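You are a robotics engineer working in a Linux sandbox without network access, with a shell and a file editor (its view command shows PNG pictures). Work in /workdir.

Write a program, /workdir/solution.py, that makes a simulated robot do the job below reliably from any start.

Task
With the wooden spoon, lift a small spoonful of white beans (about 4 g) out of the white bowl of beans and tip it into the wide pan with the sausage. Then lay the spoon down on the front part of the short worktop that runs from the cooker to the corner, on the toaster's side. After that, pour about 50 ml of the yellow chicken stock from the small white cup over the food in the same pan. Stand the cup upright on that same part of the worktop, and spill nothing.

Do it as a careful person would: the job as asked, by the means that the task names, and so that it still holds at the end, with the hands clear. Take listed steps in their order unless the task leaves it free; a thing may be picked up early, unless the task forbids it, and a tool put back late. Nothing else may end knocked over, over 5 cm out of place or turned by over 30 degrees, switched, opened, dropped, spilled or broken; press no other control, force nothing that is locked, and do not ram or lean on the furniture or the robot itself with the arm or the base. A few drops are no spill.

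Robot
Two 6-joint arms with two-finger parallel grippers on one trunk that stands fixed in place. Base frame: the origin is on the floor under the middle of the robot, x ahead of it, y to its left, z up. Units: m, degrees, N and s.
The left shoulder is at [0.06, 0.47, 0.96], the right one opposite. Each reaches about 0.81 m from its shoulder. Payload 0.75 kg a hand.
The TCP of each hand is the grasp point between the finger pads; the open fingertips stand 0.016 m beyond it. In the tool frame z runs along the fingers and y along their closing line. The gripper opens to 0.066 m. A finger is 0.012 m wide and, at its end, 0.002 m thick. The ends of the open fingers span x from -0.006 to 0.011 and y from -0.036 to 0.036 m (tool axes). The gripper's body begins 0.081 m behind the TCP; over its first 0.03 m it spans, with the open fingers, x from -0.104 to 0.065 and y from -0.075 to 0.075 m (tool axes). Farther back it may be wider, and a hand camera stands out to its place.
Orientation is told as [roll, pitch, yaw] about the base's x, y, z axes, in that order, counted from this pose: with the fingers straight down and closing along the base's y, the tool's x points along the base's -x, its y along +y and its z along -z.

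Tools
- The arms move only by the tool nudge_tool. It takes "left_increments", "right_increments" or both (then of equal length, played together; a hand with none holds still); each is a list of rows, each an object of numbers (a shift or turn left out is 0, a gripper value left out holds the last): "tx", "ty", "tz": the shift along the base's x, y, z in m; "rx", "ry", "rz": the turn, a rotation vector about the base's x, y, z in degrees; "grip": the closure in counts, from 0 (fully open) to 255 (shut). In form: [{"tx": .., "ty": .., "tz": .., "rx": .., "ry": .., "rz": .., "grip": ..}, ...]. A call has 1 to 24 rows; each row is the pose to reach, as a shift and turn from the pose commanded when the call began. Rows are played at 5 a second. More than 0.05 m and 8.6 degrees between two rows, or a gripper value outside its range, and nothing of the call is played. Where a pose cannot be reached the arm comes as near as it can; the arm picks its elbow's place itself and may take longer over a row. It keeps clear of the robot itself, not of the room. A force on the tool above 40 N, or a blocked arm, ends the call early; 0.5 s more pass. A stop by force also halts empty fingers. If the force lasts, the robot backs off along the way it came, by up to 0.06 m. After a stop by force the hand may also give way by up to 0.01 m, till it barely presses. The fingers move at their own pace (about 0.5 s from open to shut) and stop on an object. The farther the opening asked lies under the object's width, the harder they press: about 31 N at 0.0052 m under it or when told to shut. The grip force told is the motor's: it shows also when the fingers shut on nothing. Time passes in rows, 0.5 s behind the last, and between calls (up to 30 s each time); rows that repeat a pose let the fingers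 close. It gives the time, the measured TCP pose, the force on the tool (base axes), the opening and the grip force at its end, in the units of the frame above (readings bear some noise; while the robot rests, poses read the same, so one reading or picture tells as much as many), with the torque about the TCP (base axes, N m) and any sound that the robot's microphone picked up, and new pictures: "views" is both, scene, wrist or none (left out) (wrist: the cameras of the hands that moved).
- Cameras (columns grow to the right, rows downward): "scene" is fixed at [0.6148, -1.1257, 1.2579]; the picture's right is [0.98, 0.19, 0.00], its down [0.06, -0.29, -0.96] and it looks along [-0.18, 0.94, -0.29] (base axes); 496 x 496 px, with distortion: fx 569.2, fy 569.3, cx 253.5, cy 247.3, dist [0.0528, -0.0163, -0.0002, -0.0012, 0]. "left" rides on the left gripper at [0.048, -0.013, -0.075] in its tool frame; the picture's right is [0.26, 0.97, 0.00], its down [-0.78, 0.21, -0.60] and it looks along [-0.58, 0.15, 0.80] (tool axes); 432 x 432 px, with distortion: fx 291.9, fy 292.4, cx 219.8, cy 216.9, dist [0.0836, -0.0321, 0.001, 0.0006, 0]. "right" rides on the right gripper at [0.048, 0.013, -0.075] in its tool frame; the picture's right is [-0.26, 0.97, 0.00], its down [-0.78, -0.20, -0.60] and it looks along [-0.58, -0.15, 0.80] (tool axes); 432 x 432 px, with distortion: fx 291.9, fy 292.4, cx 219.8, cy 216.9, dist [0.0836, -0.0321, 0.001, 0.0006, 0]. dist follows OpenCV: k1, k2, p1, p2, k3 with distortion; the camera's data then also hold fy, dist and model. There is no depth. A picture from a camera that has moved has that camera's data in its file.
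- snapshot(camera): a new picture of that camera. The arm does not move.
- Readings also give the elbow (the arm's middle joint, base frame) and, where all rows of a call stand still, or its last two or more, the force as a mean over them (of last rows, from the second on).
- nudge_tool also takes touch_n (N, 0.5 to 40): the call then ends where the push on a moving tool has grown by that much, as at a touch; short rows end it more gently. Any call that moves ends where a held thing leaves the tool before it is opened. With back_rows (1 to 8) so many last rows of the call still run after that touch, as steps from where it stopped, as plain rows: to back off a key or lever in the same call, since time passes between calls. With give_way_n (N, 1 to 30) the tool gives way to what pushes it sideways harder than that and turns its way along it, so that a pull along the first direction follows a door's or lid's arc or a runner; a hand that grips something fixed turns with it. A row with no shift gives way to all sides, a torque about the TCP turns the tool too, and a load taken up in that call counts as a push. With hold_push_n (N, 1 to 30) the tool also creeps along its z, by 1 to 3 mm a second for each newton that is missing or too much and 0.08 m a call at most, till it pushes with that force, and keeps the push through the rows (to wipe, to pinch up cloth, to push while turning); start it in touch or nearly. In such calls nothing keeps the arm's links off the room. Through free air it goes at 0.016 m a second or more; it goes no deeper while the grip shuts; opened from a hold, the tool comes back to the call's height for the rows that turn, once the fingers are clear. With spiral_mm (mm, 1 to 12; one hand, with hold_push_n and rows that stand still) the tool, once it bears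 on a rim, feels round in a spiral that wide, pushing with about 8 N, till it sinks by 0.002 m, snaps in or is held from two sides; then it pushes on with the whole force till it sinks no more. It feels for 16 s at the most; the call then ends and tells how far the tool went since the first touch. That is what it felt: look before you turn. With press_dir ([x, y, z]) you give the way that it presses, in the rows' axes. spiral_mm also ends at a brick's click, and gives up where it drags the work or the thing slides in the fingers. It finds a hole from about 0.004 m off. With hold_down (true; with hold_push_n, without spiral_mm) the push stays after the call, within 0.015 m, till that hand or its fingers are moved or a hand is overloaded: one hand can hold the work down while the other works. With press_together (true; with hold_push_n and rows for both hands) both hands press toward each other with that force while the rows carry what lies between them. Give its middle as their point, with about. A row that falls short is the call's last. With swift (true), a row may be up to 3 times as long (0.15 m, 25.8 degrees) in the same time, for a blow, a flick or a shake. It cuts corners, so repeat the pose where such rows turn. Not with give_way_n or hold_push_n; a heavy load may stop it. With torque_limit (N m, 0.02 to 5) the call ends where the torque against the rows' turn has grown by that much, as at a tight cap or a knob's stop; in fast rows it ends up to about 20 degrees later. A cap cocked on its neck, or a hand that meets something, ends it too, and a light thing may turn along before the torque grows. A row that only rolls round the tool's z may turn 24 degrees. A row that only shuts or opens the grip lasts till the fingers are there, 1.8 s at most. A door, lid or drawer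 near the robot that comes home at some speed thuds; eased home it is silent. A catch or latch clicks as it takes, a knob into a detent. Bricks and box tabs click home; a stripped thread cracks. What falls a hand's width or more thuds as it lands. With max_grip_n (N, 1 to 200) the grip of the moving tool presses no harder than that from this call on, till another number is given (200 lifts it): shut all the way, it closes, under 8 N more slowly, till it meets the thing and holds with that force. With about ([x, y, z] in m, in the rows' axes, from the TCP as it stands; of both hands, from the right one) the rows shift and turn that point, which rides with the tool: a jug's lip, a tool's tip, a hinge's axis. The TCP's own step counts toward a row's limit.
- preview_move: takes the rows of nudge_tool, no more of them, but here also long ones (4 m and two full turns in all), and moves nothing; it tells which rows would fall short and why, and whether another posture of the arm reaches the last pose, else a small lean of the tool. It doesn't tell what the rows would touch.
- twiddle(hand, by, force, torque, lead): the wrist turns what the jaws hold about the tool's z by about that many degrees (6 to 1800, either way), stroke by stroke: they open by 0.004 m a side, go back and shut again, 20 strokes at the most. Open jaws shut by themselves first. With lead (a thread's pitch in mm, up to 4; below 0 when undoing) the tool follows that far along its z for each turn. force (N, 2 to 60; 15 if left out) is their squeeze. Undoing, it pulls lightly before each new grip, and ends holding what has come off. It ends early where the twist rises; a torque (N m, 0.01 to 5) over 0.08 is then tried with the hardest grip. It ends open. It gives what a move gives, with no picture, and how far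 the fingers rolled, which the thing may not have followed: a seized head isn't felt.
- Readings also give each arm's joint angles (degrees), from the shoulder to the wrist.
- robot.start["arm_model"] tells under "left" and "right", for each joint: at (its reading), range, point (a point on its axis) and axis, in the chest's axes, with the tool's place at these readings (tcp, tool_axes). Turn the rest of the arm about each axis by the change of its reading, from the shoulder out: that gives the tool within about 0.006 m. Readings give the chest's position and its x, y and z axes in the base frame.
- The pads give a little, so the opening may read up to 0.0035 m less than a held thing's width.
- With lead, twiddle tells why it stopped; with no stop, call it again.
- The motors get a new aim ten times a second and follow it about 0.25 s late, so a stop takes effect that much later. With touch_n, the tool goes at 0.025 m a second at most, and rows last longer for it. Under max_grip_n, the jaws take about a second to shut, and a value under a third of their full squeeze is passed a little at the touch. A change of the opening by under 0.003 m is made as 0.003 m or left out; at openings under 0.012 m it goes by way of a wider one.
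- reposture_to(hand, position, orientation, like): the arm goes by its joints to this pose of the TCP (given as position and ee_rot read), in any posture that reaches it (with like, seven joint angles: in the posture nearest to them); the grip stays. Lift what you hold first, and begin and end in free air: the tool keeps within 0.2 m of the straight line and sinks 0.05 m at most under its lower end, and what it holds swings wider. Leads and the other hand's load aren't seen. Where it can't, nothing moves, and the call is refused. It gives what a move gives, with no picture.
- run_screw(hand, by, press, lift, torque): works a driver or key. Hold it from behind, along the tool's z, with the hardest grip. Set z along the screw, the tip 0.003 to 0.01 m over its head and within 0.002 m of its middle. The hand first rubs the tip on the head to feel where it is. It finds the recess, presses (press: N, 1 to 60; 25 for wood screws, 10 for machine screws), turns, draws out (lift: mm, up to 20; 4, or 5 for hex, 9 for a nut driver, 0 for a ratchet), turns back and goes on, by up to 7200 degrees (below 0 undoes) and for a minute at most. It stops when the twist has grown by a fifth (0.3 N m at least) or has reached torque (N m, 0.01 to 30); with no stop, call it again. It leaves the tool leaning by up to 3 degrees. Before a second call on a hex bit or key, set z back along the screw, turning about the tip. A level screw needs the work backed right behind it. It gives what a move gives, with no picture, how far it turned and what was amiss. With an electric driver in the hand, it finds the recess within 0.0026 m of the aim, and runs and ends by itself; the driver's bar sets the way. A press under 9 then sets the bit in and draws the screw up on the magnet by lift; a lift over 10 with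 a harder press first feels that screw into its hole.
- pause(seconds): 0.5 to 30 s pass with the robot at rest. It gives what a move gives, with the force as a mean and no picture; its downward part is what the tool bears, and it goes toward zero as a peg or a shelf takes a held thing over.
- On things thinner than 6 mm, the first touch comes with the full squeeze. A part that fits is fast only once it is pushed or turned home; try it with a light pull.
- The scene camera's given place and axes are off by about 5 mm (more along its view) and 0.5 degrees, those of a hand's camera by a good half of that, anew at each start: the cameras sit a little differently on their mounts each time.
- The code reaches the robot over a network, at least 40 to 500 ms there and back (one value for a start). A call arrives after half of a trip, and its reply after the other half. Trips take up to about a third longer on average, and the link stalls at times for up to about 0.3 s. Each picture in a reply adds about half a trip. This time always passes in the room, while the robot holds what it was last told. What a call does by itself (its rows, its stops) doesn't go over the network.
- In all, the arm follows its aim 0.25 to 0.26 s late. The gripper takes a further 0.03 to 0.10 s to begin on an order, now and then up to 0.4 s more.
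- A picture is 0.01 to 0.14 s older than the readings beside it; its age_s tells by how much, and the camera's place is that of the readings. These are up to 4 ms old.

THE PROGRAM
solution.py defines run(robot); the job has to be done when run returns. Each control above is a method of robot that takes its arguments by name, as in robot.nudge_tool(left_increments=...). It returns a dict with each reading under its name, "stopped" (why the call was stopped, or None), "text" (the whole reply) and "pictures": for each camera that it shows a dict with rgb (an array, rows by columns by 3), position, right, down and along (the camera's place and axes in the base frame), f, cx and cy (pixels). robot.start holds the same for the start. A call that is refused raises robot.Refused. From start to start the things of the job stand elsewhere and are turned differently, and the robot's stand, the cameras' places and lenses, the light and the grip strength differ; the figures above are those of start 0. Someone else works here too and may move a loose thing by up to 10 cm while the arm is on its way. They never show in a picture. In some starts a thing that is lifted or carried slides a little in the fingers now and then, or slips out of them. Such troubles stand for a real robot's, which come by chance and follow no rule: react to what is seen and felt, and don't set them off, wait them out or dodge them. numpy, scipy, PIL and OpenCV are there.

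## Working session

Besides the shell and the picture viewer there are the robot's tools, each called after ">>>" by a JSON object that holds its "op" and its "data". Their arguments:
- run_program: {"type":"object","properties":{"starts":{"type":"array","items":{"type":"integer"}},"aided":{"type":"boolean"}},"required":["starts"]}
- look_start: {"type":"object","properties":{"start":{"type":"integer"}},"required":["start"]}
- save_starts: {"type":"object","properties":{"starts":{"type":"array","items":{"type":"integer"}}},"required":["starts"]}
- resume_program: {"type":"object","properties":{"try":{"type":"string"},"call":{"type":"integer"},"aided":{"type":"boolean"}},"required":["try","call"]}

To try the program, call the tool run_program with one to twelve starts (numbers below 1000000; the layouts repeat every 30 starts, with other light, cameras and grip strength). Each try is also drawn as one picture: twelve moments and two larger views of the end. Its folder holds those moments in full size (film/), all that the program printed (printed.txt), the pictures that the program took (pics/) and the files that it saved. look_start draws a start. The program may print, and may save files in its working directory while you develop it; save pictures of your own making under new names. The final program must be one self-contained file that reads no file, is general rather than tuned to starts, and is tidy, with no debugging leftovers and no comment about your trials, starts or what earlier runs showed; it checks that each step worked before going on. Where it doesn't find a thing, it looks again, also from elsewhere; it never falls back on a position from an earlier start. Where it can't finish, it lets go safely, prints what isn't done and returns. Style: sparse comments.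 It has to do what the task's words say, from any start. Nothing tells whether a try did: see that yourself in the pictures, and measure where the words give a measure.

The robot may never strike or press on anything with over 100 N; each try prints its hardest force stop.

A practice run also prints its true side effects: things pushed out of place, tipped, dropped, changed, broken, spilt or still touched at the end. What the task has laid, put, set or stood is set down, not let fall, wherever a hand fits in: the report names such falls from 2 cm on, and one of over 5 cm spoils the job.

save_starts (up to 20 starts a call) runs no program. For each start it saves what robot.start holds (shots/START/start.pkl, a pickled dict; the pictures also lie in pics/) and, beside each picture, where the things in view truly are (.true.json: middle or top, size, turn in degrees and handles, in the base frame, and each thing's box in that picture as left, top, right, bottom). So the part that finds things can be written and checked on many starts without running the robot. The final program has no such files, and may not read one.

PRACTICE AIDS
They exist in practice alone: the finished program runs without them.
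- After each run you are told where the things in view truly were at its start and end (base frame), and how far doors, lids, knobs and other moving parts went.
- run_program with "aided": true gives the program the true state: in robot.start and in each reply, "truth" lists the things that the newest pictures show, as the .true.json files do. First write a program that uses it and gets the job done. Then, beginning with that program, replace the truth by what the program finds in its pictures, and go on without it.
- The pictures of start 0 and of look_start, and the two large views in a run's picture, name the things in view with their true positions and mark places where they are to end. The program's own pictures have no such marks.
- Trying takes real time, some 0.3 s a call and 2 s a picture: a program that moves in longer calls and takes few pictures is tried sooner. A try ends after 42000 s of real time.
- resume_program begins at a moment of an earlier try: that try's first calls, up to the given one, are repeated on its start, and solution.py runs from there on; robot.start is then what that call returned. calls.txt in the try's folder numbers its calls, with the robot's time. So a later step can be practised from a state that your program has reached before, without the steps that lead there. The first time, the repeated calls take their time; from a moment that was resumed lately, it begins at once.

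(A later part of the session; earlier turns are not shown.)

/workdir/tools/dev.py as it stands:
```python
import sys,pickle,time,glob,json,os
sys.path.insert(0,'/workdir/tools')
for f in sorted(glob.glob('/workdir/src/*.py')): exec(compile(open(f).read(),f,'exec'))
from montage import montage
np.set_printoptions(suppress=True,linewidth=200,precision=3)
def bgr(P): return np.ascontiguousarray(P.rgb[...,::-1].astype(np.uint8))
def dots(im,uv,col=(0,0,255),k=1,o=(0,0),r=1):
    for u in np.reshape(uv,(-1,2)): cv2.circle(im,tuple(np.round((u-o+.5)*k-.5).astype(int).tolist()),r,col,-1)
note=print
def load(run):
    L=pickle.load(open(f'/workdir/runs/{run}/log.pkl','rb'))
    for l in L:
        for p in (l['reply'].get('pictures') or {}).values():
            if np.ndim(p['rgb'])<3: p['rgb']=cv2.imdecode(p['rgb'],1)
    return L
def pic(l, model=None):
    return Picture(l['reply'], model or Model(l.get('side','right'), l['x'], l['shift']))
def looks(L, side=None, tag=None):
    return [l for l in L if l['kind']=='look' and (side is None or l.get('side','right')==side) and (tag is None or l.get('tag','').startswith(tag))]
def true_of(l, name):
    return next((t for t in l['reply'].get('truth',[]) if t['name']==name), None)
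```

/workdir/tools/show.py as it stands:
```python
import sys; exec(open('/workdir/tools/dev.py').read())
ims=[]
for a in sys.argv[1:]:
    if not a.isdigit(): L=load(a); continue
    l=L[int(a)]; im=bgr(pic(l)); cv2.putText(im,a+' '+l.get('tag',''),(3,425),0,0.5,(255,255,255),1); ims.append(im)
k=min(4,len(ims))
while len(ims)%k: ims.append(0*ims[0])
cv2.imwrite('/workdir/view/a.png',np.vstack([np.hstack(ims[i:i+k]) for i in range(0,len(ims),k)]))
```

>>> {"op": "run_program", "data": {"starts": [132,124,134,137,138,139,140,141,142,144,146,147]}}

```text
start 132: the program ran to its end; ended at 408 s after 247 calls; force stops 0; side effects: spilled 5 ml or g; something was spilt; picture: runs/032_start132/film.png
truly, at the start (base frame, m): wooden spoon middle [0.352, -0.352, 0.92], turned 93.0 degrees; bean bowl middle [0.484, -0.482, 0.95], turned 175.0 degrees; saute pan middle [0.405, 0.054, 0.967], turned -154.0 degrees; short worktop top [0.47, -0.39, 0.914], turned -90.0 degrees; small white cup middle [0.503, -0.286, 0.95], turned 58.0 degrees; phone middle [0.375, 0.695, 0.918], turned -72.0 degrees; saucepan middle [0.626, 0.52, 0.992], turned 142.0 degrees
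truly, at the end (base frame, m): wooden spoon middle [0.36, -0.336, 0.92], turned 90.0 degrees; bean bowl middle [0.484, -0.483, 0.95], turned 174.0 degrees; saute pan middle [0.405, 0.054, 0.967], turned -154.0 degrees; short worktop top [0.47, -0.39, 0.914], turned -90.0 degrees; small white cup middle [0.465, -0.258, 0.95], turned 38.0 degrees; phone middle [0.375, 0.695, 0.918], turned -72.0 degrees; saucepan middle [0.626, 0.52, 0.992], turned 142.0 degrees
truly, parts that move: toaster cancel button slides from 0 (shut) to 2 (open) mm: -0 at the start, -0 to -0 on the way, -0 at the end; toaster browning dial turns from 0 (shut) to 250 (open) degrees: 100 at the start, 100 to 100 on the way, 100 at the end; gadget drawer slides from 0 (shut) to 380 (open) mm: 0 at the start, 0 to 0 on the way, 0 at the end; toaster lever slides from 0 (shut) to 76 (open) mm: -0 at the start, -0 to -0 on the way, -0 at the end; oven dial turns from 0 (shut) to 260 (open) degrees: 0 at the start, 0 to 0 on the way, 0 at the end; rear right ring knob turns from 0 (shut) to 165 (open) degrees: 0 at the start, 0 to 0 on the way, 0 at the end; front right ring knob turns from 0 (shut) to 165 (open) degrees: 0 at the start, 0 to 0 on the way, 0 at the end; oven light button slides from 0 (shut) to 2 (open) mm: -0 at the start, -0 to -0 on the way, -0 at the end

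start 124: the program ran to its end; ended at 602 s after 301 calls; force stops 0; side effects: none; picture: runs/032_start124/film.png
truly, at the start (base frame, m): wooden spoon middle [0.352, -0.402, 0.92], turned 93.0 degrees; bean bowl middle [0.478, -0.49, 0.95], turned -90.0 degrees; saute pan middle [0.316, -0.006, 0.967], turned -171.0 degrees; short worktop top [0.47, -0.44, 0.914], turned -90.0 degrees; small white cup middle [0.499, -0.281, 0.95], turned -155.0 degrees; phone middle [0.375, 0.645, 0.918], turned -72.0 degrees; hob light button middle [0.549, 0.475, 1.49], slid to -0.0 (shut 0.0, open 0.002); saucepan middle [0.626, 0.47, 0.992], turned 142.0 degrees; toaster cancel button middle [0.595, -0.518, 0.952], slid to -0.0 (shut 0.0, open 0.002)
truly, at the end (base frame, m): wooden spoon middle [0.361, -0.536, 0.92], turned 91.0 degrees; bean bowl middle [0.478, -0.49, 0.95], turned -90.0 degrees; saute pan middle [0.316, -0.006, 0.967], turned -171.0 degrees; short worktop top [0.47, -0.44, 0.914], turned -90.0 degrees; small white cup middle [0.466, -0.307, 0.95], turned -157.0 degrees; phone middle [0.375, 0.645, 0.918], turned -72.0 degrees; hob light button middle [0.549, 0.475, 1.49], slid to -0.0 (shut 0.0, open 0.002); saucepan middle [0.626, 0.47, 0.992], turned 142.0 degrees; toaster cancel button middle [0.595, -0.518, 0.952], slid to -0.0 (shut 0.0, open 0.002)
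truly, parts that move: hob light button slides from 0 (shut) to 2 (open) mm: -0 at the start, -0 to -0 on the way, -0 at the end; toaster cancel button slides from 0 (shut) to 2 (open) mm: -0 at the start, -0 to -0 on the way, -0 at the end; toaster browning dial turns from 0 (shut) to 250 (open) degrees: 100 at the start, 100 to 100 on the way, 100 at the end; gadget drawer slides from 0 (shut) to 380 (open) mm: 0 at the start, 0 to 0 on the way, 0 at the end; toaster lever slides from 0 (shut) to 76 (open) mm: -0 at the start, -0 to -0 on the way, -0 at the end; microwave start button slides from 0 (shut) to 2 (open) mm: -0 at the start, -0 to -0 on the way, -0 at the end; microwave stop button slides from 0 (shut) to 2 (open) mm: -0 at the start, -0 to -0 on the way, -0 at the end; microwave time dial turns from 0 (shut) to 240 (open) degrees: 0 at the start, 0 to 0 on the way, 0 at the end

start 134: the program ran to its end; ended at 254 s after 148 calls; force stops 0; side effects: none; picture: runs/032_start134/film.png
truly, at the start (base frame, m): wooden spoon middle [0.352, -0.402, 0.92], turned 93.0 degrees; bean bowl middle [0.473, -0.486, 0.95], turned -89.0 degrees; saute pan middle [0.404, 0.004, 0.967], turned -154.0 degrees; short worktop top [0.47, -0.44, 0.914], turned -90.0 degrees; small white cup middle [0.497, -0.352, 0.95], turned -60.0 degrees; phone middle [0.375, 0.645, 0.918], turned -72.0 degrees; saucepan middle [0.626, 0.47, 0.992], turned 142.0 degrees
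truly, at the end (base frame, m): wooden spoon middle [0.359, -0.355, 0.92], turned 90.0 degrees; bean bowl middle [0.473, -0.486, 0.95], turned -89.0 degrees; saute pan middle [0.404, 0.004, 0.967], turned -154.0 degrees; short worktop top [0.47, -0.44, 0.914], turned -90.0 degrees; small white cup middle [0.467, -0.304, 0.95], turned -91.0 degrees; phone middle [0.375, 0.645, 0.918], turned -72.0 degrees; saucepan middle [0.626, 0.47, 0.992], turned 142.0 degrees
truly, parts that move: toaster cancel button slides from 0 (shut) to 2 (open) mm: -0 at the start, -0 to -0 on the way, -0 at the end; toaster browning dial turns from 0 (shut) to 250 (open) degrees: 100 at the start, 100 to 100 on the way, 100 at the end; gadget drawer slides from 0 (shut) to 380 (open) mm: 0 at the start, 0 to 0 on the way, 0 at the end; toaster lever slides from 0 (shut) to 76 (open) mm: -0 at the start, -0 to -0 on the way, -0 at the end; oven dial turns from 0 (shut) to 260 (open) degrees: 0 at the start, 0 to 0 on the way, 0 at the end; rear right ring knob turns from 0 (shut) to 165 (open) degrees: 0 at the start, 0 to 0 on the way, 0 at the end; front right ring knob turns from 0 (shut) to 165 (open) degrees: 0 at the start, 0 to 0 on the way, 0 at the end; oven light button slides from 0 (shut) to 2 (open) mm: -0 at the start, -0 to -0 on the way, -0 at the end

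start 137: the program ran to its end; ended at 383 s after 268 calls; force stops 0; side effects: none; picture: runs/032_start137/film.png
truly, at the start (base frame, m): wooden spoon middle [0.352, -0.352, 0.92], turned 93.0 degrees; bean bowl middle [0.478, -0.44, 0.95], turned -90.0 degrees; saute pan middle [0.53, 0.107, 0.967], turned 0.0 degrees; short worktop top [0.47, -0.39, 0.914], turned -90.0 degrees; small white cup middle [0.518, -0.324, 0.95], turned 169.0 degrees; phone middle [0.375, 0.695, 0.918], turned -72.0 degrees; toaster cancel button middle [0.595, -0.468, 0.952], slid to -0.0 (shut 0.0, open 0.002); saucepan middle [0.626, 0.52, 0.992], turned 142.0 degrees; toaster browning dial middle [0.583, -0.527, 0.952], turned to 100.0 degrees (shut 0.0, open 250.0)
truly, at the end (base frame, m): wooden spoon middle [0.362, -0.323, 0.92], turned 89.0 degrees; bean bowl middle [0.478, -0.44, 0.95], turned -90.0 degrees; saute pan middle [0.53, 0.107, 0.967], turned 0.0 degrees; short worktop top [0.47, -0.39, 0.914], turned -90.0 degrees; small white cup middle [0.456, -0.251, 0.95], turned -138.0 degrees; phone middle [0.375, 0.695, 0.918], turned -72.0 degrees; toaster cancel button middle [0.595, -0.468, 0.952], slid to -0.0 (shut 0.0, open 0.002); saucepan middle [0.626, 0.52, 0.992], turned 142.0 degrees; toaster browning dial middle [0.583, -0.527, 0.952], turned to 100.0 degrees (shut 0.0, open 250.0)
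truly, parts that move: toaster cancel button slides from 0 (shut) to 2 (open) mm: -0 at the start, -0 to -0 on the way, -0 at the end; toaster browning dial turns from 0 (shut) to 250 (open) degrees: 100 at the start, 100 to 100 on the way, 100 at the end; gadget drawer slides from 0 (shut) to 380 (open) mm: 0 at the start, 0 to 0 on the way, 0 at the end; toaster lever slides from 0 (shut) to 76 (open) mm: -0 at the start, -0 to -0 on the way, -0 at the end; oven dial turns from 0 (shut) to 260 (open) degrees: 0 at the start, 0 to 0 on the way, 0 at the end; rear right ring knob turns from 0 (shut) to 165 (open) degrees: 0 at the start, 0 to 0 on the way, 0 at the end; front right ring knob turns from 0 (shut) to 165 (open) degrees: 0 at the start, 0 to 0 on the way, 0 at the end

start 138: the program ran to its end; ended at 699 s after 323 calls; force stops 0; side effects: none; picture: runs/032_start138/film.png
truly, at the start (base frame, m): wooden spoon middle [0.345, -0.419, 0.92], turned 94.0 degrees; bean bowl middle [0.479, -0.433, 0.95], turned -91.0 degrees; saute pan middle [0.405, 0.054, 0.967], turned -154.0 degrees; small white cup middle [0.458, -0.288, 0.95], turned -72.0 degrees; phone middle [0.375, 0.695, 0.918], turned -72.0 degrees; toaster cancel button middle [0.595, -0.468, 0.952], slid to -0.0 (shut 0.0, open 0.002); salt pig middle [0.651, -0.249, 0.973], turned -108.0 degrees; saucepan middle [0.626, 0.52, 0.992], turned 142.0 degrees; toaster browning dial middle [0.583, -0.527, 0.952], turned to 100.0 degrees (shut 0.0, open 250.0)
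truly, at the end (base frame, m): wooden spoon middle [0.357, -0.532, 0.92], turned 90.0 degrees; bean bowl middle [0.48, -0.435, 0.95], turned -95.0 degrees; saute pan middle [0.405, 0.054, 0.967], turned -154.0 degrees; short worktop top [0.47, -0.39, 0.914], turned -90.0 degrees; small white cup middle [0.468, -0.259, 0.95], turned -69.0 degrees; phone middle [0.375, 0.695, 0.918], turned -72.0 degrees; toaster cancel button middle [0.595, -0.468, 0.952], slid to -0.0 (shut 0.0, open 0.002); salt pig middle [0.651, -0.249, 0.973], turned -108.0 degrees; saucepan middle [0.626, 0.52, 0.992], turned 142.0 degrees; toaster browning dial middle [0.583, -0.527, 0.952], turned to 100.0 degrees (shut 0.0, open 250.0)
truly, parts that move: toaster cancel button slides from 0 (shut) to 2 (open) mm: -0 at the start, -0 to -0 on the way, -0 at the end; toaster browning dial turns from 0 (shut) to 250 (open) degrees: 100 at the start, 100 to 100 on the way, 100 at the end; gadget drawer slides from 0 (shut) to 380 (open) mm: 0 at the start, 0 to 0 on the way, 0 at the end; toaster lever slides from 0 (shut) to 76 (open) mm: -0 at the start, -0 to -0 on the way, -0 at the end; oven dial turns from 0 (shut) to 260 (open) degrees: 0 at the start, 0 to 0 on the way, 0 at the end; rear right ring knob turns from 0 (shut) to 165 (open) degrees: 0 at the start, 0 to 0 on the way, 0 at the end; front right ring knob turns from 0 (shut) to 165 (open) degrees: 0 at the start, 0 to 0 on the way, 0 at the end; oven light button slides from 0 (shut) to 2 (open) mm: -0 at the start, -0 to -0 on the way, -0 at the end

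start 139: the program ran to its end; ended at 445 s after 231 calls; force stops 0; side effects: none; picture: runs/032_start139/film.png
truly, at the start (base frame, m): wooden spoon middle [0.402, -0.352, 0.92], turned 93.0 degrees; bean bowl middle [0.531, -0.427, 0.95], turned 93.0 degrees; saute pan middle [0.418, 0.098, 0.967], turned 179.0 degrees; small white cup middle [0.526, -0.293, 0.95], turned -100.0 degrees; phone middle [0.425, 0.695, 0.918], turned -72.0 degrees
truly, at the end (base frame, m): wooden spoon middle [0.404, -0.532, 0.92], turned 89.0 degrees; bean bowl middle [0.531, -0.428, 0.95], turned 92.0 degrees; saute pan middle [0.418, 0.098, 0.967], turned 179.0 degrees; small white cup middle [0.515, -0.257, 0.95], turned -89.0 degrees; phone middle [0.425, 0.695, 0.918], turned -72.0 degrees
truly, parts that move: toaster cancel button slides from 0 (shut) to 2 (open) mm: -0 at the start, -0 to -0 on the way, -0 at the end; toaster browning dial turns from 0 (shut) to 250 (open) degrees: 100 at the start, 100 to 100 on the way, 100 at the end; gadget drawer slides from 0 (shut) to 380 (open) mm: 0 at the start, 0 to 0 on the way, 0 at the end; toaster lever slides from 0 (shut) to 76 (open) mm: -0 at the start, -0 to -0 on the way, -0 at the end; microwave time dial turns from 0 (shut) to 240 (open) degrees: 0 at the start, 0 to 0 on the way, 0 at the end; oven dial turns from 0 (shut) to 260 (open) degrees: 0 at the start, 0 to 0 on the way, 0 at the end; rear right ring knob turns from 0 (shut) to 165 (open) degrees: 0 at the start, 0 to 0 on the way, 0 at the end; front right ring knob turns from 0 (shut) to 165 (open) degrees: 0 at the start, 0 to 0 on the way, 0 at the end

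start 140: the program ran to its end; ended at 419 s after 218 calls; force stops 0; side effects: none; picture: runs/032_start140/film.png
truly, at the start (base frame, m): wooden spoon middle [0.402, -0.352, 0.92], turned 93.0 degrees; bean bowl middle [0.532, -0.484, 0.95], turned 84.0 degrees; saute pan middle [0.587, 0.048, 0.967], turned -1.0 degrees; short worktop top [0.52, -0.39, 0.914], turned -90.0 degrees; small white cup middle [0.506, -0.285, 0.95], turned -85.0 degrees; phone middle [0.425, 0.695, 0.918], turned -72.0 degrees
truly, at the end (base frame, m): wooden spoon middle [0.41, -0.354, 0.92], turned 90.0 degrees; bean bowl middle [0.532, -0.485, 0.95], turned 83.0 degrees; saute pan middle [0.587, 0.048, 0.967], turned -1.0 degrees; short worktop top [0.52, -0.39, 0.914], turned -90.0 degrees; small white cup middle [0.518, -0.24, 0.95], turned 39.0 degrees; phone middle [0.425, 0.695, 0.918], turned -72.0 degrees
truly, parts that move: toaster cancel button slides from 0 (shut) to 2 (open) mm: -0 at the start, -0 to -0 on the way, -0 at the end; toaster browning dial turns from 0 (shut) to 250 (open) degrees: 100 at the start, 100 to 100 on the way, 100 at the end; gadget drawer slides from 0 (shut) to 380 (open) mm: 0 at the start, 0 to 0 on the way, 0 at the end; toaster lever slides from 0 (shut) to 76 (open) mm: -0 at the start, -0 to -0 on the way, -0 at the end; microwave time dial turns from 0 (shut) to 240 (open) degrees: 0 at the start, 0 to 0 on the way, 0 at the end; rear right ring knob turns from 0 (shut) to 165 (open) degrees: 0 at the start, 0 to 0 on the way, 0 at the end; front right ring knob turns from 0 (shut) to 165 (open) degrees: 0 at the start, 0 to 0 on the way, 0 at the end; oven dial turns from 0 (shut) to 260 (open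) degrees: 0 at the start, 0 to 0 on the way, 0 at the end

start 141: the program ran to its end; ended at 412 s after 217 calls; force stops 0; side effects: spilled 6 ml or g; something was spilt; picture: runs/032_start141/film.png
truly, at the start (base frame, m): wooden spoon middle [0.352, -0.352, 0.92], turned 93.0 degrees; bean bowl middle [0.478, -0.44, 0.95], turned -90.0 degrees; saute pan middle [0.492, 0.05, 0.967], turned 0.0 degrees; short worktop top [0.47, -0.39, 0.914], turned -90.0 degrees; small white cup middle [0.474, -0.314, 0.95], turned -51.0 degrees; phone middle [0.375, 0.695, 0.918], turned -72.0 degrees; hob light button middle [0.549, 0.525, 1.49], slid to -0.0 (shut 0.0, open 0.002); saucepan middle [0.626, 0.52, 0.992], turned 142.0 degrees; toaster cancel button middle [0.595, -0.468, 0.952], slid to -0.0 (shut 0.0, open 0.002)
truly, at the end (base frame, m): wooden spoon middle [0.357, -0.485, 0.92], turned 88.0 degrees; bean bowl middle [0.478, -0.44, 0.95], turned -90.0 degrees; saute pan middle [0.492, 0.05, 0.967], turned 0.0 degrees; short worktop top [0.47, -0.39, 0.914], turned -90.0 degrees; small white cup middle [0.469, -0.26, 0.95], turned 41.0 degrees; phone middle [0.375, 0.695, 0.918], turned -72.0 degrees; hob light button middle [0.549, 0.525, 1.49], slid to -0.0 (shut 0.0, open 0.002); toaster cancel button middle [0.595, -0.468, 0.952], slid to -0.0 (shut 0.0, open 0.002); saucepan middle [0.626, 0.52, 0.992], turned 142.0 degrees
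truly, parts that move: hob light button slides from 0 (shut) to 2 (open) mm: -0 at the start, -0 to -0 on the way, -0 at the end; toaster cancel button slides from 0 (shut) to 2 (open) mm: -0 at the start, -0 to -0 on the way, -0 at the end; toaster browning dial turns from 0 (shut) to 250 (open) degrees: 100 at the start, 100 to 100 on the way, 100 at the end; gadget drawer slides from 0 (shut) to 380 (open) mm: 0 at the start, 0 to 0 on the way, 0 at the end; toaster lever slides from 0 (shut) to 76 (open) mm: -0 at the start, -0 to -0 on the way, -0 at the end; microwave start button slides from 0 (shut) to 2 (open) mm: -0 at the start, -0 to -0 on the way, -0 at the end; microwave stop button slides from 0 (shut) to 2 (open) mm: -0 at the start, -0 to -0 on the way, -0 at the end; microwave time dial turns from 0 (shut) to 240 (open) degrees: 0 at the start, 0 to 0 on the way, 0 at the end

start 142: the program ran to its end; ended at 471 s after 253 calls; force stops 0; side effects: none; picture: runs/032_start142/film.png
truly, at the start (base frame, m): wooden spoon middle [0.395, -0.295, 0.92], turned -98.0 degrees; bean bowl middle [0.528, -0.44, 0.95], turned -90.0 degrees; saute pan middle [0.372, 0.056, 0.967], turned 178.0 degrees; short worktop top [0.52, -0.39, 0.914], turned -90.0 degrees; small white cup middle [0.586, -0.278, 0.95], turned 35.0 degrees; phone middle [0.425, 0.695, 0.918], turned -72.0 degrees
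truly, at the end (base frame, m): wooden spoon middle [0.41, -0.313, 0.92], turned 91.0 degrees; bean bowl middle [0.528, -0.441, 0.95], turned -91.0 degrees; saute pan middle [0.372, 0.056, 0.967], turned 178.0 degrees; short worktop top [0.52, -0.39, 0.914], turned -90.0 degrees; small white cup middle [0.537, -0.283, 0.95], turned 11.0 degrees; phone middle [0.425, 0.695, 0.918], turned -72.0 degrees
truly, parts that move: toaster cancel button slides from 0 (shut) to 2 (open) mm: -0 at the start, -0 to -0 on the way, -0 at the end; toaster browning dial turns from 0 (shut) to 250 (open) degrees: 100 at the start, 100 to 100 on the way, 100 at the end; gadget drawer slides from 0 (shut) to 380 (open) mm: 0 at the start, 0 to 0 on the way, 0 at the end; toaster lever slides from 0 (shut) to 76 (open) mm: -0 at the start, -0 to -0 on the way, -0 at the end; rear right ring knob turns from 0 (shut) to 165 (open) degrees: 0 at the start, 0 to 0 on the way, 0 at the end; oven dial turns from 0 (shut) to 260 (open) degrees: 0 at the start, 0 to 0 on the way, 0 at the end; front right ring knob turns from 0 (shut) to 165 (open) degrees: 0 at the start, 0 to 0 on the way, 0 at the end

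start 144: the program ran to its end; ended at 402 s after 214 calls; force stops 0; side effects: none; picture: runs/032_start144/film.png
truly, at the start (base frame, m): wooden spoon middle [0.352, -0.352, 0.92], turned 93.0 degrees; bean bowl middle [0.488, -0.382, 0.95], turned 177.0 degrees; saute pan middle [0.484, 0.051, 0.967], turned -171.0 degrees; short worktop top [0.47, -0.39, 0.914], turned -90.0 degrees; small white cup middle [0.45, -0.225, 0.95], turned -172.0 degrees; phone middle [0.375, 0.695, 0.918], turned -72.0 degrees; saucepan middle [0.626, 0.52, 0.992], turned 142.0 degrees; toaster cancel button middle [0.595, -0.468, 0.952], slid to -0.0 (shut 0.0, open 0.002); toaster browning dial middle [0.583, -0.527, 0.952], turned to 100.0 degrees (shut 0.0, open 250.0)
truly, at the end (base frame, m): wooden spoon middle [0.358, -0.498, 0.92], turned 90.0 degrees; bean bowl middle [0.488, -0.382, 0.95], turned 177.0 degrees; saute pan middle [0.484, 0.051, 0.967], turned -171.0 degrees; short worktop top [0.47, -0.39, 0.914], turned -90.0 degrees; small white cup middle [0.464, -0.237, 0.95], turned -176.0 degrees; phone middle [0.375, 0.695, 0.918], turned -72.0 degrees; toaster cancel button middle [0.595, -0.468, 0.952], slid to -0.0 (shut 0.0, open 0.002); saucepan middle [0.626, 0.52, 0.992], turned 142.0 degrees; toaster browning dial middle [0.583, -0.527, 0.952], turned to 100.0 degrees (shut 0.0, open 250.0)
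truly, parts that move: toaster cancel button slides from 0 (shut) to 2 (open) mm: -0 at the start, -0 to -0 on the way, -0 at the end; toaster browning dial turns from 0 (shut) to 250 (open) degrees: 100 at the start, 100 to 100 on the way, 100 at the end; gadget drawer slides from 0 (shut) to 380 (open) mm: 0 at the start, 0 to 0 on the way, 0 at the end; toaster lever slides from 0 (shut) to 76 (open) mm: -0 at the start, -0 to -0 on the way, -0 at the end; microwave start button slides from 0 (shut) to 2 (open) mm: -0 at the start, -0 to -0 on the way, -0 at the end; microwave time dial turns from 0 (shut) to 240 (open) degrees: 0 at the start, 0 to 0 on the way, 0 at the end; microwave stop button slides from 0 (shut) to 2 (open) mm: -0 at the start, -0 to -0 on the way, -0 at the end; oven dial turns from 0 (shut) to 260 (open) degrees: 0 at the start, 0 to 0 on the way, 0 at the end

start 146: the program ran to its end; ended at 234 s after 140 calls; force stops 0; side effects: none; picture: runs/032_start146/film.png
truly, at the start (base frame, m): wooden spoon middle [0.352, -0.352, 0.92], turned 93.0 degrees; bean bowl middle [0.478, -0.44, 0.95], turned -90.0 degrees; saute pan middle [0.342, 0.029, 0.967], turned -177.0 degrees; short worktop top [0.47, -0.39, 0.914], turned -90.0 degrees; small white cup middle [0.478, -0.282, 0.95], turned 139.0 degrees; phone middle [0.375, 0.695, 0.918], turned -72.0 degrees; toaster cancel button middle [0.595, -0.468, 0.952], slid to -0.0 (shut 0.0, open 0.002); saucepan middle [0.626, 0.52, 0.992], turned 142.0 degrees; toaster browning dial middle [0.583, -0.527, 0.952], turned to 100.0 degrees (shut 0.0, open 250.0); salt pig middle [0.651, -0.249, 0.973], turned -108.0 degrees
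truly, at the end (base frame, m): wooden spoon middle [0.364, -0.501, 0.92], turned 90.0 degrees; bean bowl middle [0.478, -0.44, 0.95], turned -90.0 degrees; saute pan middle [0.342, 0.029, 0.967], turned -177.0 degrees; short worktop top [0.47, -0.39, 0.914], turned -90.0 degrees; small white cup middle [0.474, -0.258, 0.95], turned 142.0 degrees; phone middle [0.375, 0.695, 0.918], turned -72.0 degrees; toaster cancel button middle [0.595, -0.468, 0.952], slid to -0.0 (shut 0.0, open 0.002); saucepan middle [0.626, 0.52, 0.992], turned 142.0 degrees; toaster browning dial middle [0.583, -0.527, 0.952], turned to 100.0 degrees (shut 0.0, open 250.0); salt pig middle [0.651, -0.249, 0.973], turned -108.0 degrees
truly, parts that move: toaster cancel button slides from 0 (shut) to 2 (open) mm: -0 at the start, -0 to -0 on the way, -0 at the end; toaster browning dial turns from 0 (shut) to 250 (open) degrees: 100 at the start, 100 to 100 on the way, 100 at the end; gadget drawer slides from 0 (shut) to 380 (open) mm: 0 at the start, 0 to 0 on the way, 0 at the end; toaster lever slides from 0 (shut) to 76 (open) mm: -0 at the start, -0 to -0 on the way, -0 at the end; rear right ring knob turns from 0 (shut) to 165 (open) degrees: 0 at the start, 0 to 0 on the way, 0 at the end; front right ring knob turns from 0 (shut) to 165 (open) degrees: 0 at the start, 0 to 0 on the way, 0 at the end; oven dial turns from 0 (shut) to 260 (open) degrees: 0 at the start, 0 to 0 on the way, 0 at the end

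start 147: the program ran to its end; ended at 248 s after 143 calls; force stops 0; side effects: none; picture: runs/032_start147/film.png
truly, at the start (base frame, m): wooden spoon middle [0.352, -0.352, 0.92], turned 93.0 degrees; bean bowl middle [0.482, -0.402, 0.95], turned 98.0 degrees; saute pan middle [0.405, 0.054, 0.967], turned -154.0 degrees; short worktop top [0.47, -0.39, 0.914], turned -90.0 degrees; small white cup middle [0.482, -0.266, 0.95], turned 80.0 degrees; phone middle [0.375, 0.695, 0.918], turned -72.0 degrees; saucepan middle [0.626, 0.52, 0.992], turned 142.0 degrees; toaster cancel button middle [0.595, -0.468, 0.952], slid to -0.0 (shut 0.0, open 0.002)
truly, at the end (base frame, m): wooden spoon middle [0.358, -0.547, 0.92], turned 91.0 degrees; bean bowl middle [0.482, -0.402, 0.95], turned 98.0 degrees; saute pan middle [0.405, 0.054, 0.967], turned -154.0 degrees; short worktop top [0.47, -0.39, 0.914], turned -90.0 degrees; small white cup middle [0.467, -0.24, 0.95], turned 146.0 degrees; phone middle [0.375, 0.695, 0.918], turned -72.0 degrees; saucepan middle [0.626, 0.52, 0.992], turned 142.0 degrees; toaster cancel button middle [0.595, -0.468, 0.952], slid to -0.0 (shut 0.0, open 0.002)
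truly, parts that move: toaster cancel button slides from 0 (shut) to 2 (open) mm: -0 at the start, -0 to -0 on the way, -0 at the end; toaster browning dial turns from 0 (shut) to 250 (open) degrees: 100 at the start, 100 to 100 on the way, 100 at the end; gadget drawer slides from 0 (shut) to 380 (open) mm: 0 at the start, 0 to 0 on the way, 0 at the end; toaster lever slides from 0 (shut) to 76 (open) mm: -0 at the start, -0 to -0 on the way, -0 at the end; oven dial turns from 0 (shut) to 260 (open) degrees: 0 at the start, 0 to 0 on the way, 0 at the end; rear right ring knob turns from 0 (shut) to 165 (open) degrees: 0 at the start, 0 to 0 on the way, 0 at the end; front right ring knob turns from 0 (shut) to 165 (open) degrees: 0 at the start, 0 to 0 on the way, 0 at the end; oven light button slides from 0 (shut) to 2 (open) mm: -0 at the start, -0 to -0 on the way, -0 at the end
```

```bash
cd /workdir && python3 tools/brief.py 032; for s in 132 141; do echo == $s; grep -v '   err' runs/032_start$s/notes.txt | sed -n '/LAID/,$p' | cut -c1-170; done
```

```text
032_start124 154min {dry:0} R D0s30=0 D10s30=5 s35=5 D8s30=3 D13s30=1 D23s30=2 D32s30=1 <184 RESET> R D42s30=4 TIP LAID pour68off0 49.5ml
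032_start132 153min {dry:0} R D0s30=0 D10s30=0 D20s30=6 R D15s30=4 TIP LAID pour71off87 53.8ml
032_start134 138min {dry:0} R D0s30=3 D5s30=4 TIP LAID pour72off10 52.5ml
032_start137 154min {dry:0} <38 stopped in row 9  left the too> R <90 RESET> <116 stopped in row 5  left the too> R D0s30=4 TIP LAID pour70off0 54.7ml
032_start138 162min {dry:0} R D0s30=5 s35=0 D-2s30=1 D8s30=6 s35=5 R D3s30=8 D-7s30=2 <209 RESET> R D2s30=4 TIP LAID pour73off20 50.2ml
032_start139 150min {dry:0} <41 stopped in row 5  left the too> R D0s30=3 D5s30=0 D15s30=6 s35=0 D10s30=4 TIP LAID pour69off92 49.4ml
032_start140 158min {dry:0} R D0s30=2 D8s30=2 D17s30=6 s35=0 R D12s30=3 TIP LAID pour74off0 52.4ml
032_start141 199min {dry:0} R D0s30=0 D10s30=4 TIP LAID <127 stopped in row 19  left the to> pour76off0 51.3ml
032_start142 151min {dry:0} R D0s30=3 D5s30=0 D15s30=6 s35=3 D10s30=2 D18s30=1 D28s30=5 TIP LAID pour72off0 46.8ml
032_start144 141min {dry:0} R D0s30=0 D10s30=2 R D18s30=7 D10s30=5 TIP LAID pour73off102 56.0ml
032_start146 136min {dry:0} R D0s30=5 s35=4 TIP LAID pour68off0 48.8ml
032_start147 138min {dry:0} R D0s30=5 s35=4 TIP LAID pour70off25 51.0ml
== 132
[164] LAID [ 0.3653 -0.2182  0.925 ] [0.0032 1.     0.    ]
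[166] pan [0.5165 0.0905 0.944 ]
[170] cup [ 0.5071 -0.2986  0.914 ]
[172] cup [ 0.5072 -0.2986  0.914 ]
[174] headroom 0.0158 [ 0.5084 -0.2988  0.0139] 0.9666666666666667
[174] GAUGE [ 0.5074 -0.2986  0.914 ] 1.0 0.01387378829425121
[174] RESULT 0
[174] stance 0.02 [ 0.5074 -0.2986  0.914 ] -32 [ 0.  0.  0. 55.  0.]
[178] hover [-0.0008  0.0012  0.    ] 0.7888888888888889
[183] straddle [-0.0008  0.0024  0.0006 55.2372 -0.4634] 0.90625
[185] hold [-0.0006 -0.0004  0.0006 55.185  -0.1963] 0.875
[185]    HOLD [-0.0006 -0.0004  0.0009 54.9069  0.    ]
[187] hold [-0.0048 -0.     -0.0147 43.0194 -1.0321] 0.3181818181818182
[188] hold [-0.0043  0.     -0.0148 42.5807 -1.0629] 0.36363636363636365
[190] stopped: stopped in row 3 (right hand): the force on the tool changed by as much as was asked; the commanded pose now lies on the row's line, as far along as the to
[194] headroom 0.0158 [ 0.5155 -0.3005  0.0156] 0.9666666666666667
[194] GAUGE [ 0.5144 -0.3002  0.914 ] 1.0 0.015598172672277923
[194] RESULT 0
[194] stance 0.02 [ 0.5144 -0.3002  0.914 ] -32 [ 0.  0.  0. 55.  0.]
[197] hover [-0.0007  0.0011  0.    ] 0.7222222222222222
[200] straddle [-0.0073  0.0063  0.0055 54.3869  0.0481] 0.543859649122807
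[203] hold [ 0.0019  0.0023  0.0086 50.1061  1.8575] 0.5172413793103449
[203]    HOLD [ 0.0019  0.0023  0.0036 55.041   0.    ]
[205] hold [ 0.0026  0.0024 -0.0063 50.19    1.3142] 0.35
[206] hold [ 0.0025  0.0022  0.0081 48.7289  2.4456] 0.5517241379310345
[208] hold [ 0.0026  0.002   0.0082 49.0881  2.2923] 0.603448275862069
[213] headroom 0.017 [ 0.5218 -0.3078  0.0157] 1.0
[213] GAUGE [ 0.5207 -0.3075  0.914 ] 1.0 0.015742981217137873
[213] RESULT 0
[213] stance 0.02 [ 0.5207 -0.3075  0.914 ] -24 [ 0.  0.  0. 55.  0.]
[216] hover [-0.0009  0.001   0.    ] 0.8222222222222222
[220] straddle [-0.0005  0.0008 -0.0005 55.5422 -0.3863] 0.859375
[222] hold [-0.0005 -0.0009 -0.0006 55.4633 -0.6358] 0.8769230769230769
[222]    HOLD [-0.0005 -0.0009 -0.0002 55.0508  0.    ]
[224] hold [-0.0026 -0.0009 -0.0137 55.0816 -1.043 ] 0.8769230769230769
[226] food 0.98 0.98 [0 0]
[227] hold [-0.0034 -0.0006 -0.0135 54.8458 -0.6739] 0.8461538461538461
[227] PLAN final 70.71826499579673 off 0.08732124598286489 heading -40.0 [np.float64(1.017), np.float64(1.01), np.float64(1.0)]
[230] hold [-0.0037 -0.0008 -0.0136 55.2152 -1.0277] 0.8615384615384616
[233] hold [-0.0045 -0.0013 -0.0133 54.721  -0.2756] 0.7846153846153846
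[236] hold [-0.0047 -0.0009 -0.0133 55.1543 -0.3813] 0.9076923076923077
[236] stance 0.02 [ 0.472 -0.269  0.914] -48 [-0.0026 -0.0009 -0.0132 54.6691  0.    ]
[238] hold [-0.0047 -0.0012 -0.0132 55.7978 -1.057 ] 0.8125
[240] hold [-0.0046 -0.0014 -0.0136 55.2106 -0.412 ] 0.8153846153846154
[245] headroom 0.0506 [ 0.4703 -0.2701  0.0521] 0.8833333333333333
[245] GAUGE [ 0.4694 -0.27    0.914 ] 1.0 0.052088183512436055
[245] RESULT 53.767077466614005
== 141
[105] LAID [ 0.356  -0.3461  0.925 ] [-0.0009  1.     -0.    ]
[107] pan [0.3756 0.0607 0.944 ]
[111] cup [ 0.4676 -0.2984  0.914 ]
[113] cup [ 0.4675 -0.2983  0.914 ]
[115] headroom 0.0182 [ 0.4689 -0.2983  0.0159] 0.9666666666666667
[115] GAUGE [ 0.4679 -0.2983  0.914 ] 1.0 0.015894255853665468
[115] RESULT 0
[115] stance 0.02 [ 0.4679 -0.2983  0.914 ] -104 [ 0.  0.  0. 55.  0.]
[119] hover [0.0007 0.0026 0.    ] 0.6555555555555556
[124] straddle [-0.      0.0003 -0.0015 54.8992  0.3027] 0.8225806451612904
[126] hold [-0.001  -0.0017 -0.0004 55.6871 -0.1469] 0.7213114754098361
[126]    HOLD [-0.001  -0.0017  0.0008 55.0421  0.    ]
[127] stopped: stopped in row 19 (right hand): the held thing left the tool; the commanded pose is now the measured one []
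[127] SETBACK stopped in row 19 (right hand): the held thing left the tool; the commanded pose is now the measured one [('serve', 1703), ('pour', 1640), ('bring', 1623), 
[131] pan [0.3765 0.0612 0.944 ]
[134] cup [ 0.4679 -0.3238  0.914 ]
[136] cup [ 0.4679 -0.3237  0.914 ]
[138] headroom 0.023000000000000003 [ 0.4692 -0.3241  0.0218] 0.9333333333333333
[138] GAUGE [ 0.4682 -0.324   0.914 ] 0.8888888888888888 0.021846994575494893
[138] RESULT 0
[138] stance 0.008 [ 0.4682 -0.324   0.914 ] -104 [ 0.      0.     -0.0075 30.      0.    ]
[142] hover [0.0013 0.0014 0.    ] 0.6777777777777778
[145] straddle [ 0.0015  0.0014 -0.0107 29.5233  0.062 ] 0.575
[147] hold [ 0.0003 -0.0015 -0.009  30.2647 -0.31  ] 0.6875
[147]    HOLD [ 0.0003 -0.0015 -0.0058 30.1939  0.    ]
[149] hold [-0.0005 -0.0008 -0.0068 31.0485 -0.4048] 0.7352941176470589
[150] hold [-0.0006 -0.0007 -0.0065 31.1497 -0.4234] 0.7794117647058824
[150] stance 0.02 [ 0.465 -0.244  0.914] -32 [ 0.0003 -0.0015 -0.0058 30.1939  0.    ]
[152] hold [-0.0001 -0.0009 -0.0093 29.2649  0.3589] 0.6875
[154] hold [-0.0006 -0.0009 -0.0087 36.4615 -0.3344] 0.7313432835820896
[156] hold [-0.0008 -0.0009 -0.0086 35.4423  0.3441] 0.7205882352941176
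[161] headroom 0.024200000000000003 [ 0.4638 -0.2432  0.0221] 0.9166666666666666
[161] GAUGE [ 0.4628 -0.2431  0.914 ] 0.9888888888888889 0.022085347117342665
[161] RESULT 0
[161] stance 0.02 [ 0.4628 -0.2431  0.914 ] -32 [ 0.  0.  0. 55.  0.]
[166] hover [-0.0012 -0.0003  0.    ] 0.8222222222222222
[170] straddle [ 0.0007 -0.0011 -0.0006 55.115  -0.2502] 0.8709677419354839
[172] hold [-0.0003 -0.001  -0.002  55.2438 -0.325 ] 0.8225806451612904
[172]    HOLD [-0.0003 -0.001  -0.0003 54.9762  0.    ]
[174] hold [-0.0077 -0.0008 -0.0341 54.5504 -0.3106] 0.8846153846153846
[175] hold [-0.0077 -0.0009 -0.0342 54.882  -0.324 ] 0.9038461538461539
[177] hold [-0.0108 -0.0012 -0.0345 51.9894 -0.216 ] 0.8461538461538461
[182] headroom 0.024200000000000003 [ 0.4605 -0.2422  0.022 ] 0.9333333333333333
[182] GAUGE [ 0.4596 -0.2422  0.914 ] 0.9888888888888889 0.022001779353316774
[182] RESULT 0
[182] stance 0.02 [ 0.4596 -0.2422  0.914 ] -32 [ 0.  0.  0. 55.  0.]
[187] hover [-0.0008 -0.0002  0.    ] 0.8
[190] straddle [ 0.0027 -0.0006 -0.0017 57.0154 -0.0812] 0.890625
[192] hold [ 0.0026 -0.0011 -0.0012 55.9502 -0.3461] 0.84375
[192]    HOLD [ 0.0026 -0.0011  0.0002 54.8     0.    ]
[194] hold [ 0.002  -0.0013 -0.0008 55.2135 -0.3176] 0.7936507936507936
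[196] food 0.82 0.82 [0 0]
[197] hold [ 0.0024 -0.001  -0.0012 55.7906 -0.2801] 0.859375
[197] PLAN final 76.38588358121713 off 0.0 heading -50.0 [np.float64(1.017), np.float64(1.007), np.float64(0.99)]
[200] hold [ 0.0018 -0.0009 -0.0011 55.0043  0.2755] 0.9047619047619048
[203] hold [ 0.0024 -0.001  -0.0014 54.7076  0.3106] 0.9047619047619048
[206] hold [ 0.0023 -0.0007  0.     54.2757  0.0985] 0.7142857142857143
[206] stance 0.02 [ 0.465 -0.244  0.914] -32 [ 0.0026 -0.0011  0.0002 54.8     0.    ]
[208] hold [ 0.0024 -0.0016 -0.0012 55.8109 -0.2413] 0.8412698412698413
[210] hold [ 0.0025 -0.001  -0.0019 55.6377 -0.0916] 0.8125
[215] headroom 0.0578 [ 0.4625 -0.2446  0.0567] 0.9166666666666666
[215] GAUGE [ 0.4616 -0.2447  0.914 ] 1.0 0.05670509610178639
[215] RESULT 51.33816300713758
```

View /workdir/runs/032_start141/film.png

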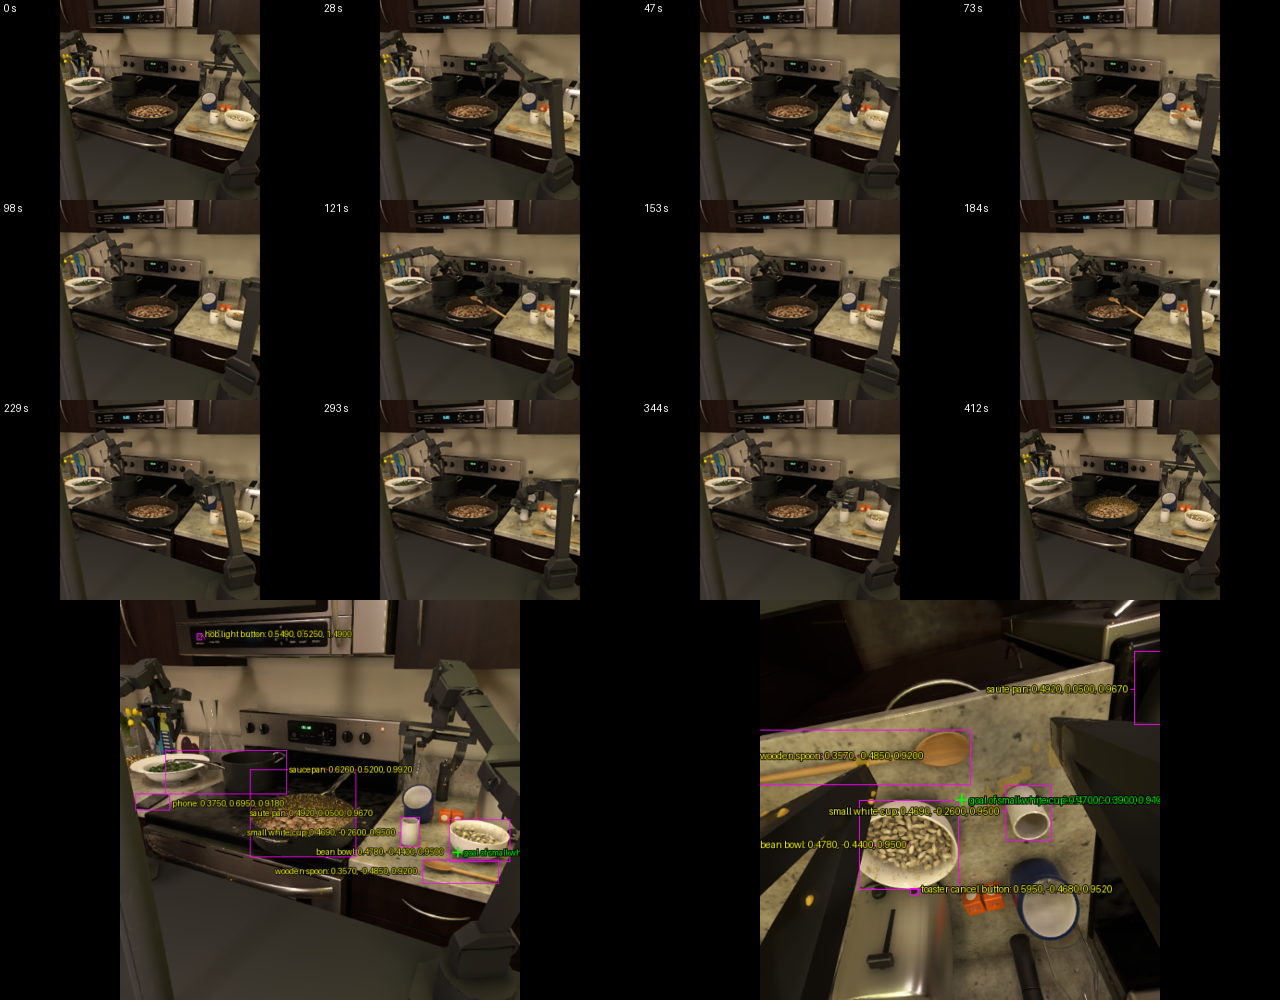

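```bash
cd /workdir && cat tools/showhold.py; python3 tools/show.py 032_start132 185 187 188 194 200 203 205 206 032_start141 126 134 174 177; sed -n '/^\[18[4-9]\]/p;/^\[19[0-2]\]/p;/^\[20[3-9]\]/p' runs/032_start132/notes.txt | cut -c1-330;  sed -n '/^\[12[4-9]\]/p;/^\[17[1-8]\]/p' runs/032_start141/notes.txt | cut -c1-200
```

```text
import sys; exec(open('/workdir/tools/dev.py').read())
ims=[]
for a in sys.argv[1:]:
    if not a.isdigit(): S={l['n']:l for l in pickle.load(open(f'/workdir/sets/hold_{a}.pkl','rb'))}; continue
    l=S[int(a)]; p=l['reply']['pictures']['right']; p['rgb']=cv2.imdecode(p['rgb'],1); P=pic(l)
    hold,seen=fit_hold(P,np.array([0,-0.0007,0,55,0.]),(0.012,0.007,0.008,1.5,0.75) if l['tag']=='straddle' else (0.012,0.0004,0.045,18,0.75))
    im=(255*(bgr(P)/255)**0.6).astype(np.uint8); dots(im,cup_outline(P,hold[None])[0,0],(0,255,0))
    cv2.putText(im,f'{a} {seen:.2f} '+str(np.round(hold*[1000,1000,1000,1,1]).astype(int)),(3,20),0,0.5,(255,255,255),1); ims.append(im)
while len(ims)%4: ims.append(0*ims[0])
cv2.imwrite('/workdir/view/a.png',np.vstack([np.hstack(ims[i:i+4]) for i in range(0,len(ims),4)]))
[184]    err [ 0.1  1.3 -0.9] [ 0.2  0.  -0. ] [-7.3, -5.3, 0.9] 0.0426
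[185] hold [-0.0006 -0.0004  0.0006 55.185  -0.1963] 0.875
[185]    HOLD [-0.0006 -0.0004  0.0009 54.9069  0.    ]
[186]    err [-1.   1.6 -5.7] [-0.1  1.2  0. ] [1.9, -0.8, -10.0] 0.0432
[187] hold [-0.0048 -0.     -0.0147 43.0194 -1.0321] 0.3181818181818182
[188] hold [-0.0043  0.     -0.0148 42.5807 -1.0629] 0.36363636363636365
[189]    err [ 1.2  0.4 10.9] [ 0.1 -0.9  0.6] [1.8, 3.1, 9.5] 0.0432
[190] stopped: stopped in row 3 (right hand): the force on the tool changed by as much as was asked; the commanded pose now lies on the row's line, as far along as the tool got []
[191]    err [ 0.   0.6 -3.1] [ 0.1  0.2 -0.7] [-5.0, -3.0, 2.7] 0.0657
[192]    err [ 0.2  3.5 -0.4] [ 0.3  0.4 -1.3] [1.2, 0.1, -8.2] 0.0657
[203] hold [ 0.0019  0.0023  0.0086 50.1061  1.8575] 0.5172413793103449
[203]    HOLD [ 0.0019  0.0023  0.0036 55.041   0.    ]
[204]    err [ 0.8  1.8 -7.1] [-0.4  0.4 -0.5] [1.3, -1.1, -11.1] 0.0449
[205] hold [ 0.0026  0.0024 -0.0063 50.19    1.3142] 0.35
[206] hold [ 0.0025  0.0022  0.0081 48.7289  2.4456] 0.5517241379310345
[207]    err [-2.2 -1.5  3.5] [0.3 0.3 0.4] [1.7, 2.5, 4.0] 0.0449
[208] hold [ 0.0026  0.002   0.0082 49.0881  2.2923] 0.603448275862069
[209]    err [ 0.9 -0.9  1.9] [-0.2 -0.3 -0.1] [2.1, 1.6, 5.2] 0.0449
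[124] straddle [-0.      0.0003 -0.0015 54.8992  0.3027] 0.8225806451612904
[125]    err [ 0.4 -1.1 -0.8] [-0.1  0.1  0.1] [12.3, 11.0, -0.1] 0.0424
[126] hold [-0.001  -0.0017 -0.0004 55.6871 -0.1469] 0.7213114754098361
[126]    HOLD [-0.001  -0.0017  0.0008 55.0421  0.    ]
[127] stopped: stopped in row 19 (right hand): the held thing left the tool; the commanded pose is now the measured one []
[127] SETBACK stopped in row 19 (right hand): the held thing left the tool; the commanded pose is now the measured one [('serve', 1703), ('pour', 1640), ('bring', 1623), ('go', 878), ('follow', 870)]
[128]    err [1.6 1.1 8. ] [ 1.  -0.8 -0.1] [2.7, 2.5, -5.0] 0.0239
[129]    err [2.  1.2 6.5] [ 1.3 -0.8  0.1] [0.9, 1.1, -8.1] 0.0239
[171]    err [2.  1.5 0.3] [0.2 0.  0.3] [-4.3, -4.5, 0.9] 0.0424
[172] hold [-0.0003 -0.001  -0.002  55.2438 -0.325 ] 0.8225806451612904
[172]    HOLD [-0.0003 -0.001  -0.0003 54.9762  0.    ]
[173]    err [ 2.3 -1.9 -5.6] [-0.8  1.  -1. ] [2.6, 1.8, -10.6] 0.0418
[174] hold [-0.0077 -0.0008 -0.0341 54.5504 -0.3106] 0.8846153846153846
[175] hold [-0.0077 -0.0009 -0.0342 54.882  -0.324 ] 0.9038461538461539
[176]    err [-1.6  0.5  0.8] [ 0.3 -0.   0.3] [0.4, 1.5, 4.9] 0.0414
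[177] hold [-0.0108 -0.0012 -0.0345 51.9894 -0.216 ] 0.8461538461538461
[178]    err [0.1 0.1 3.9] [ 0.3 -0.5  0.1] [-0.9, 0.6, 6.8] 0.0414
```

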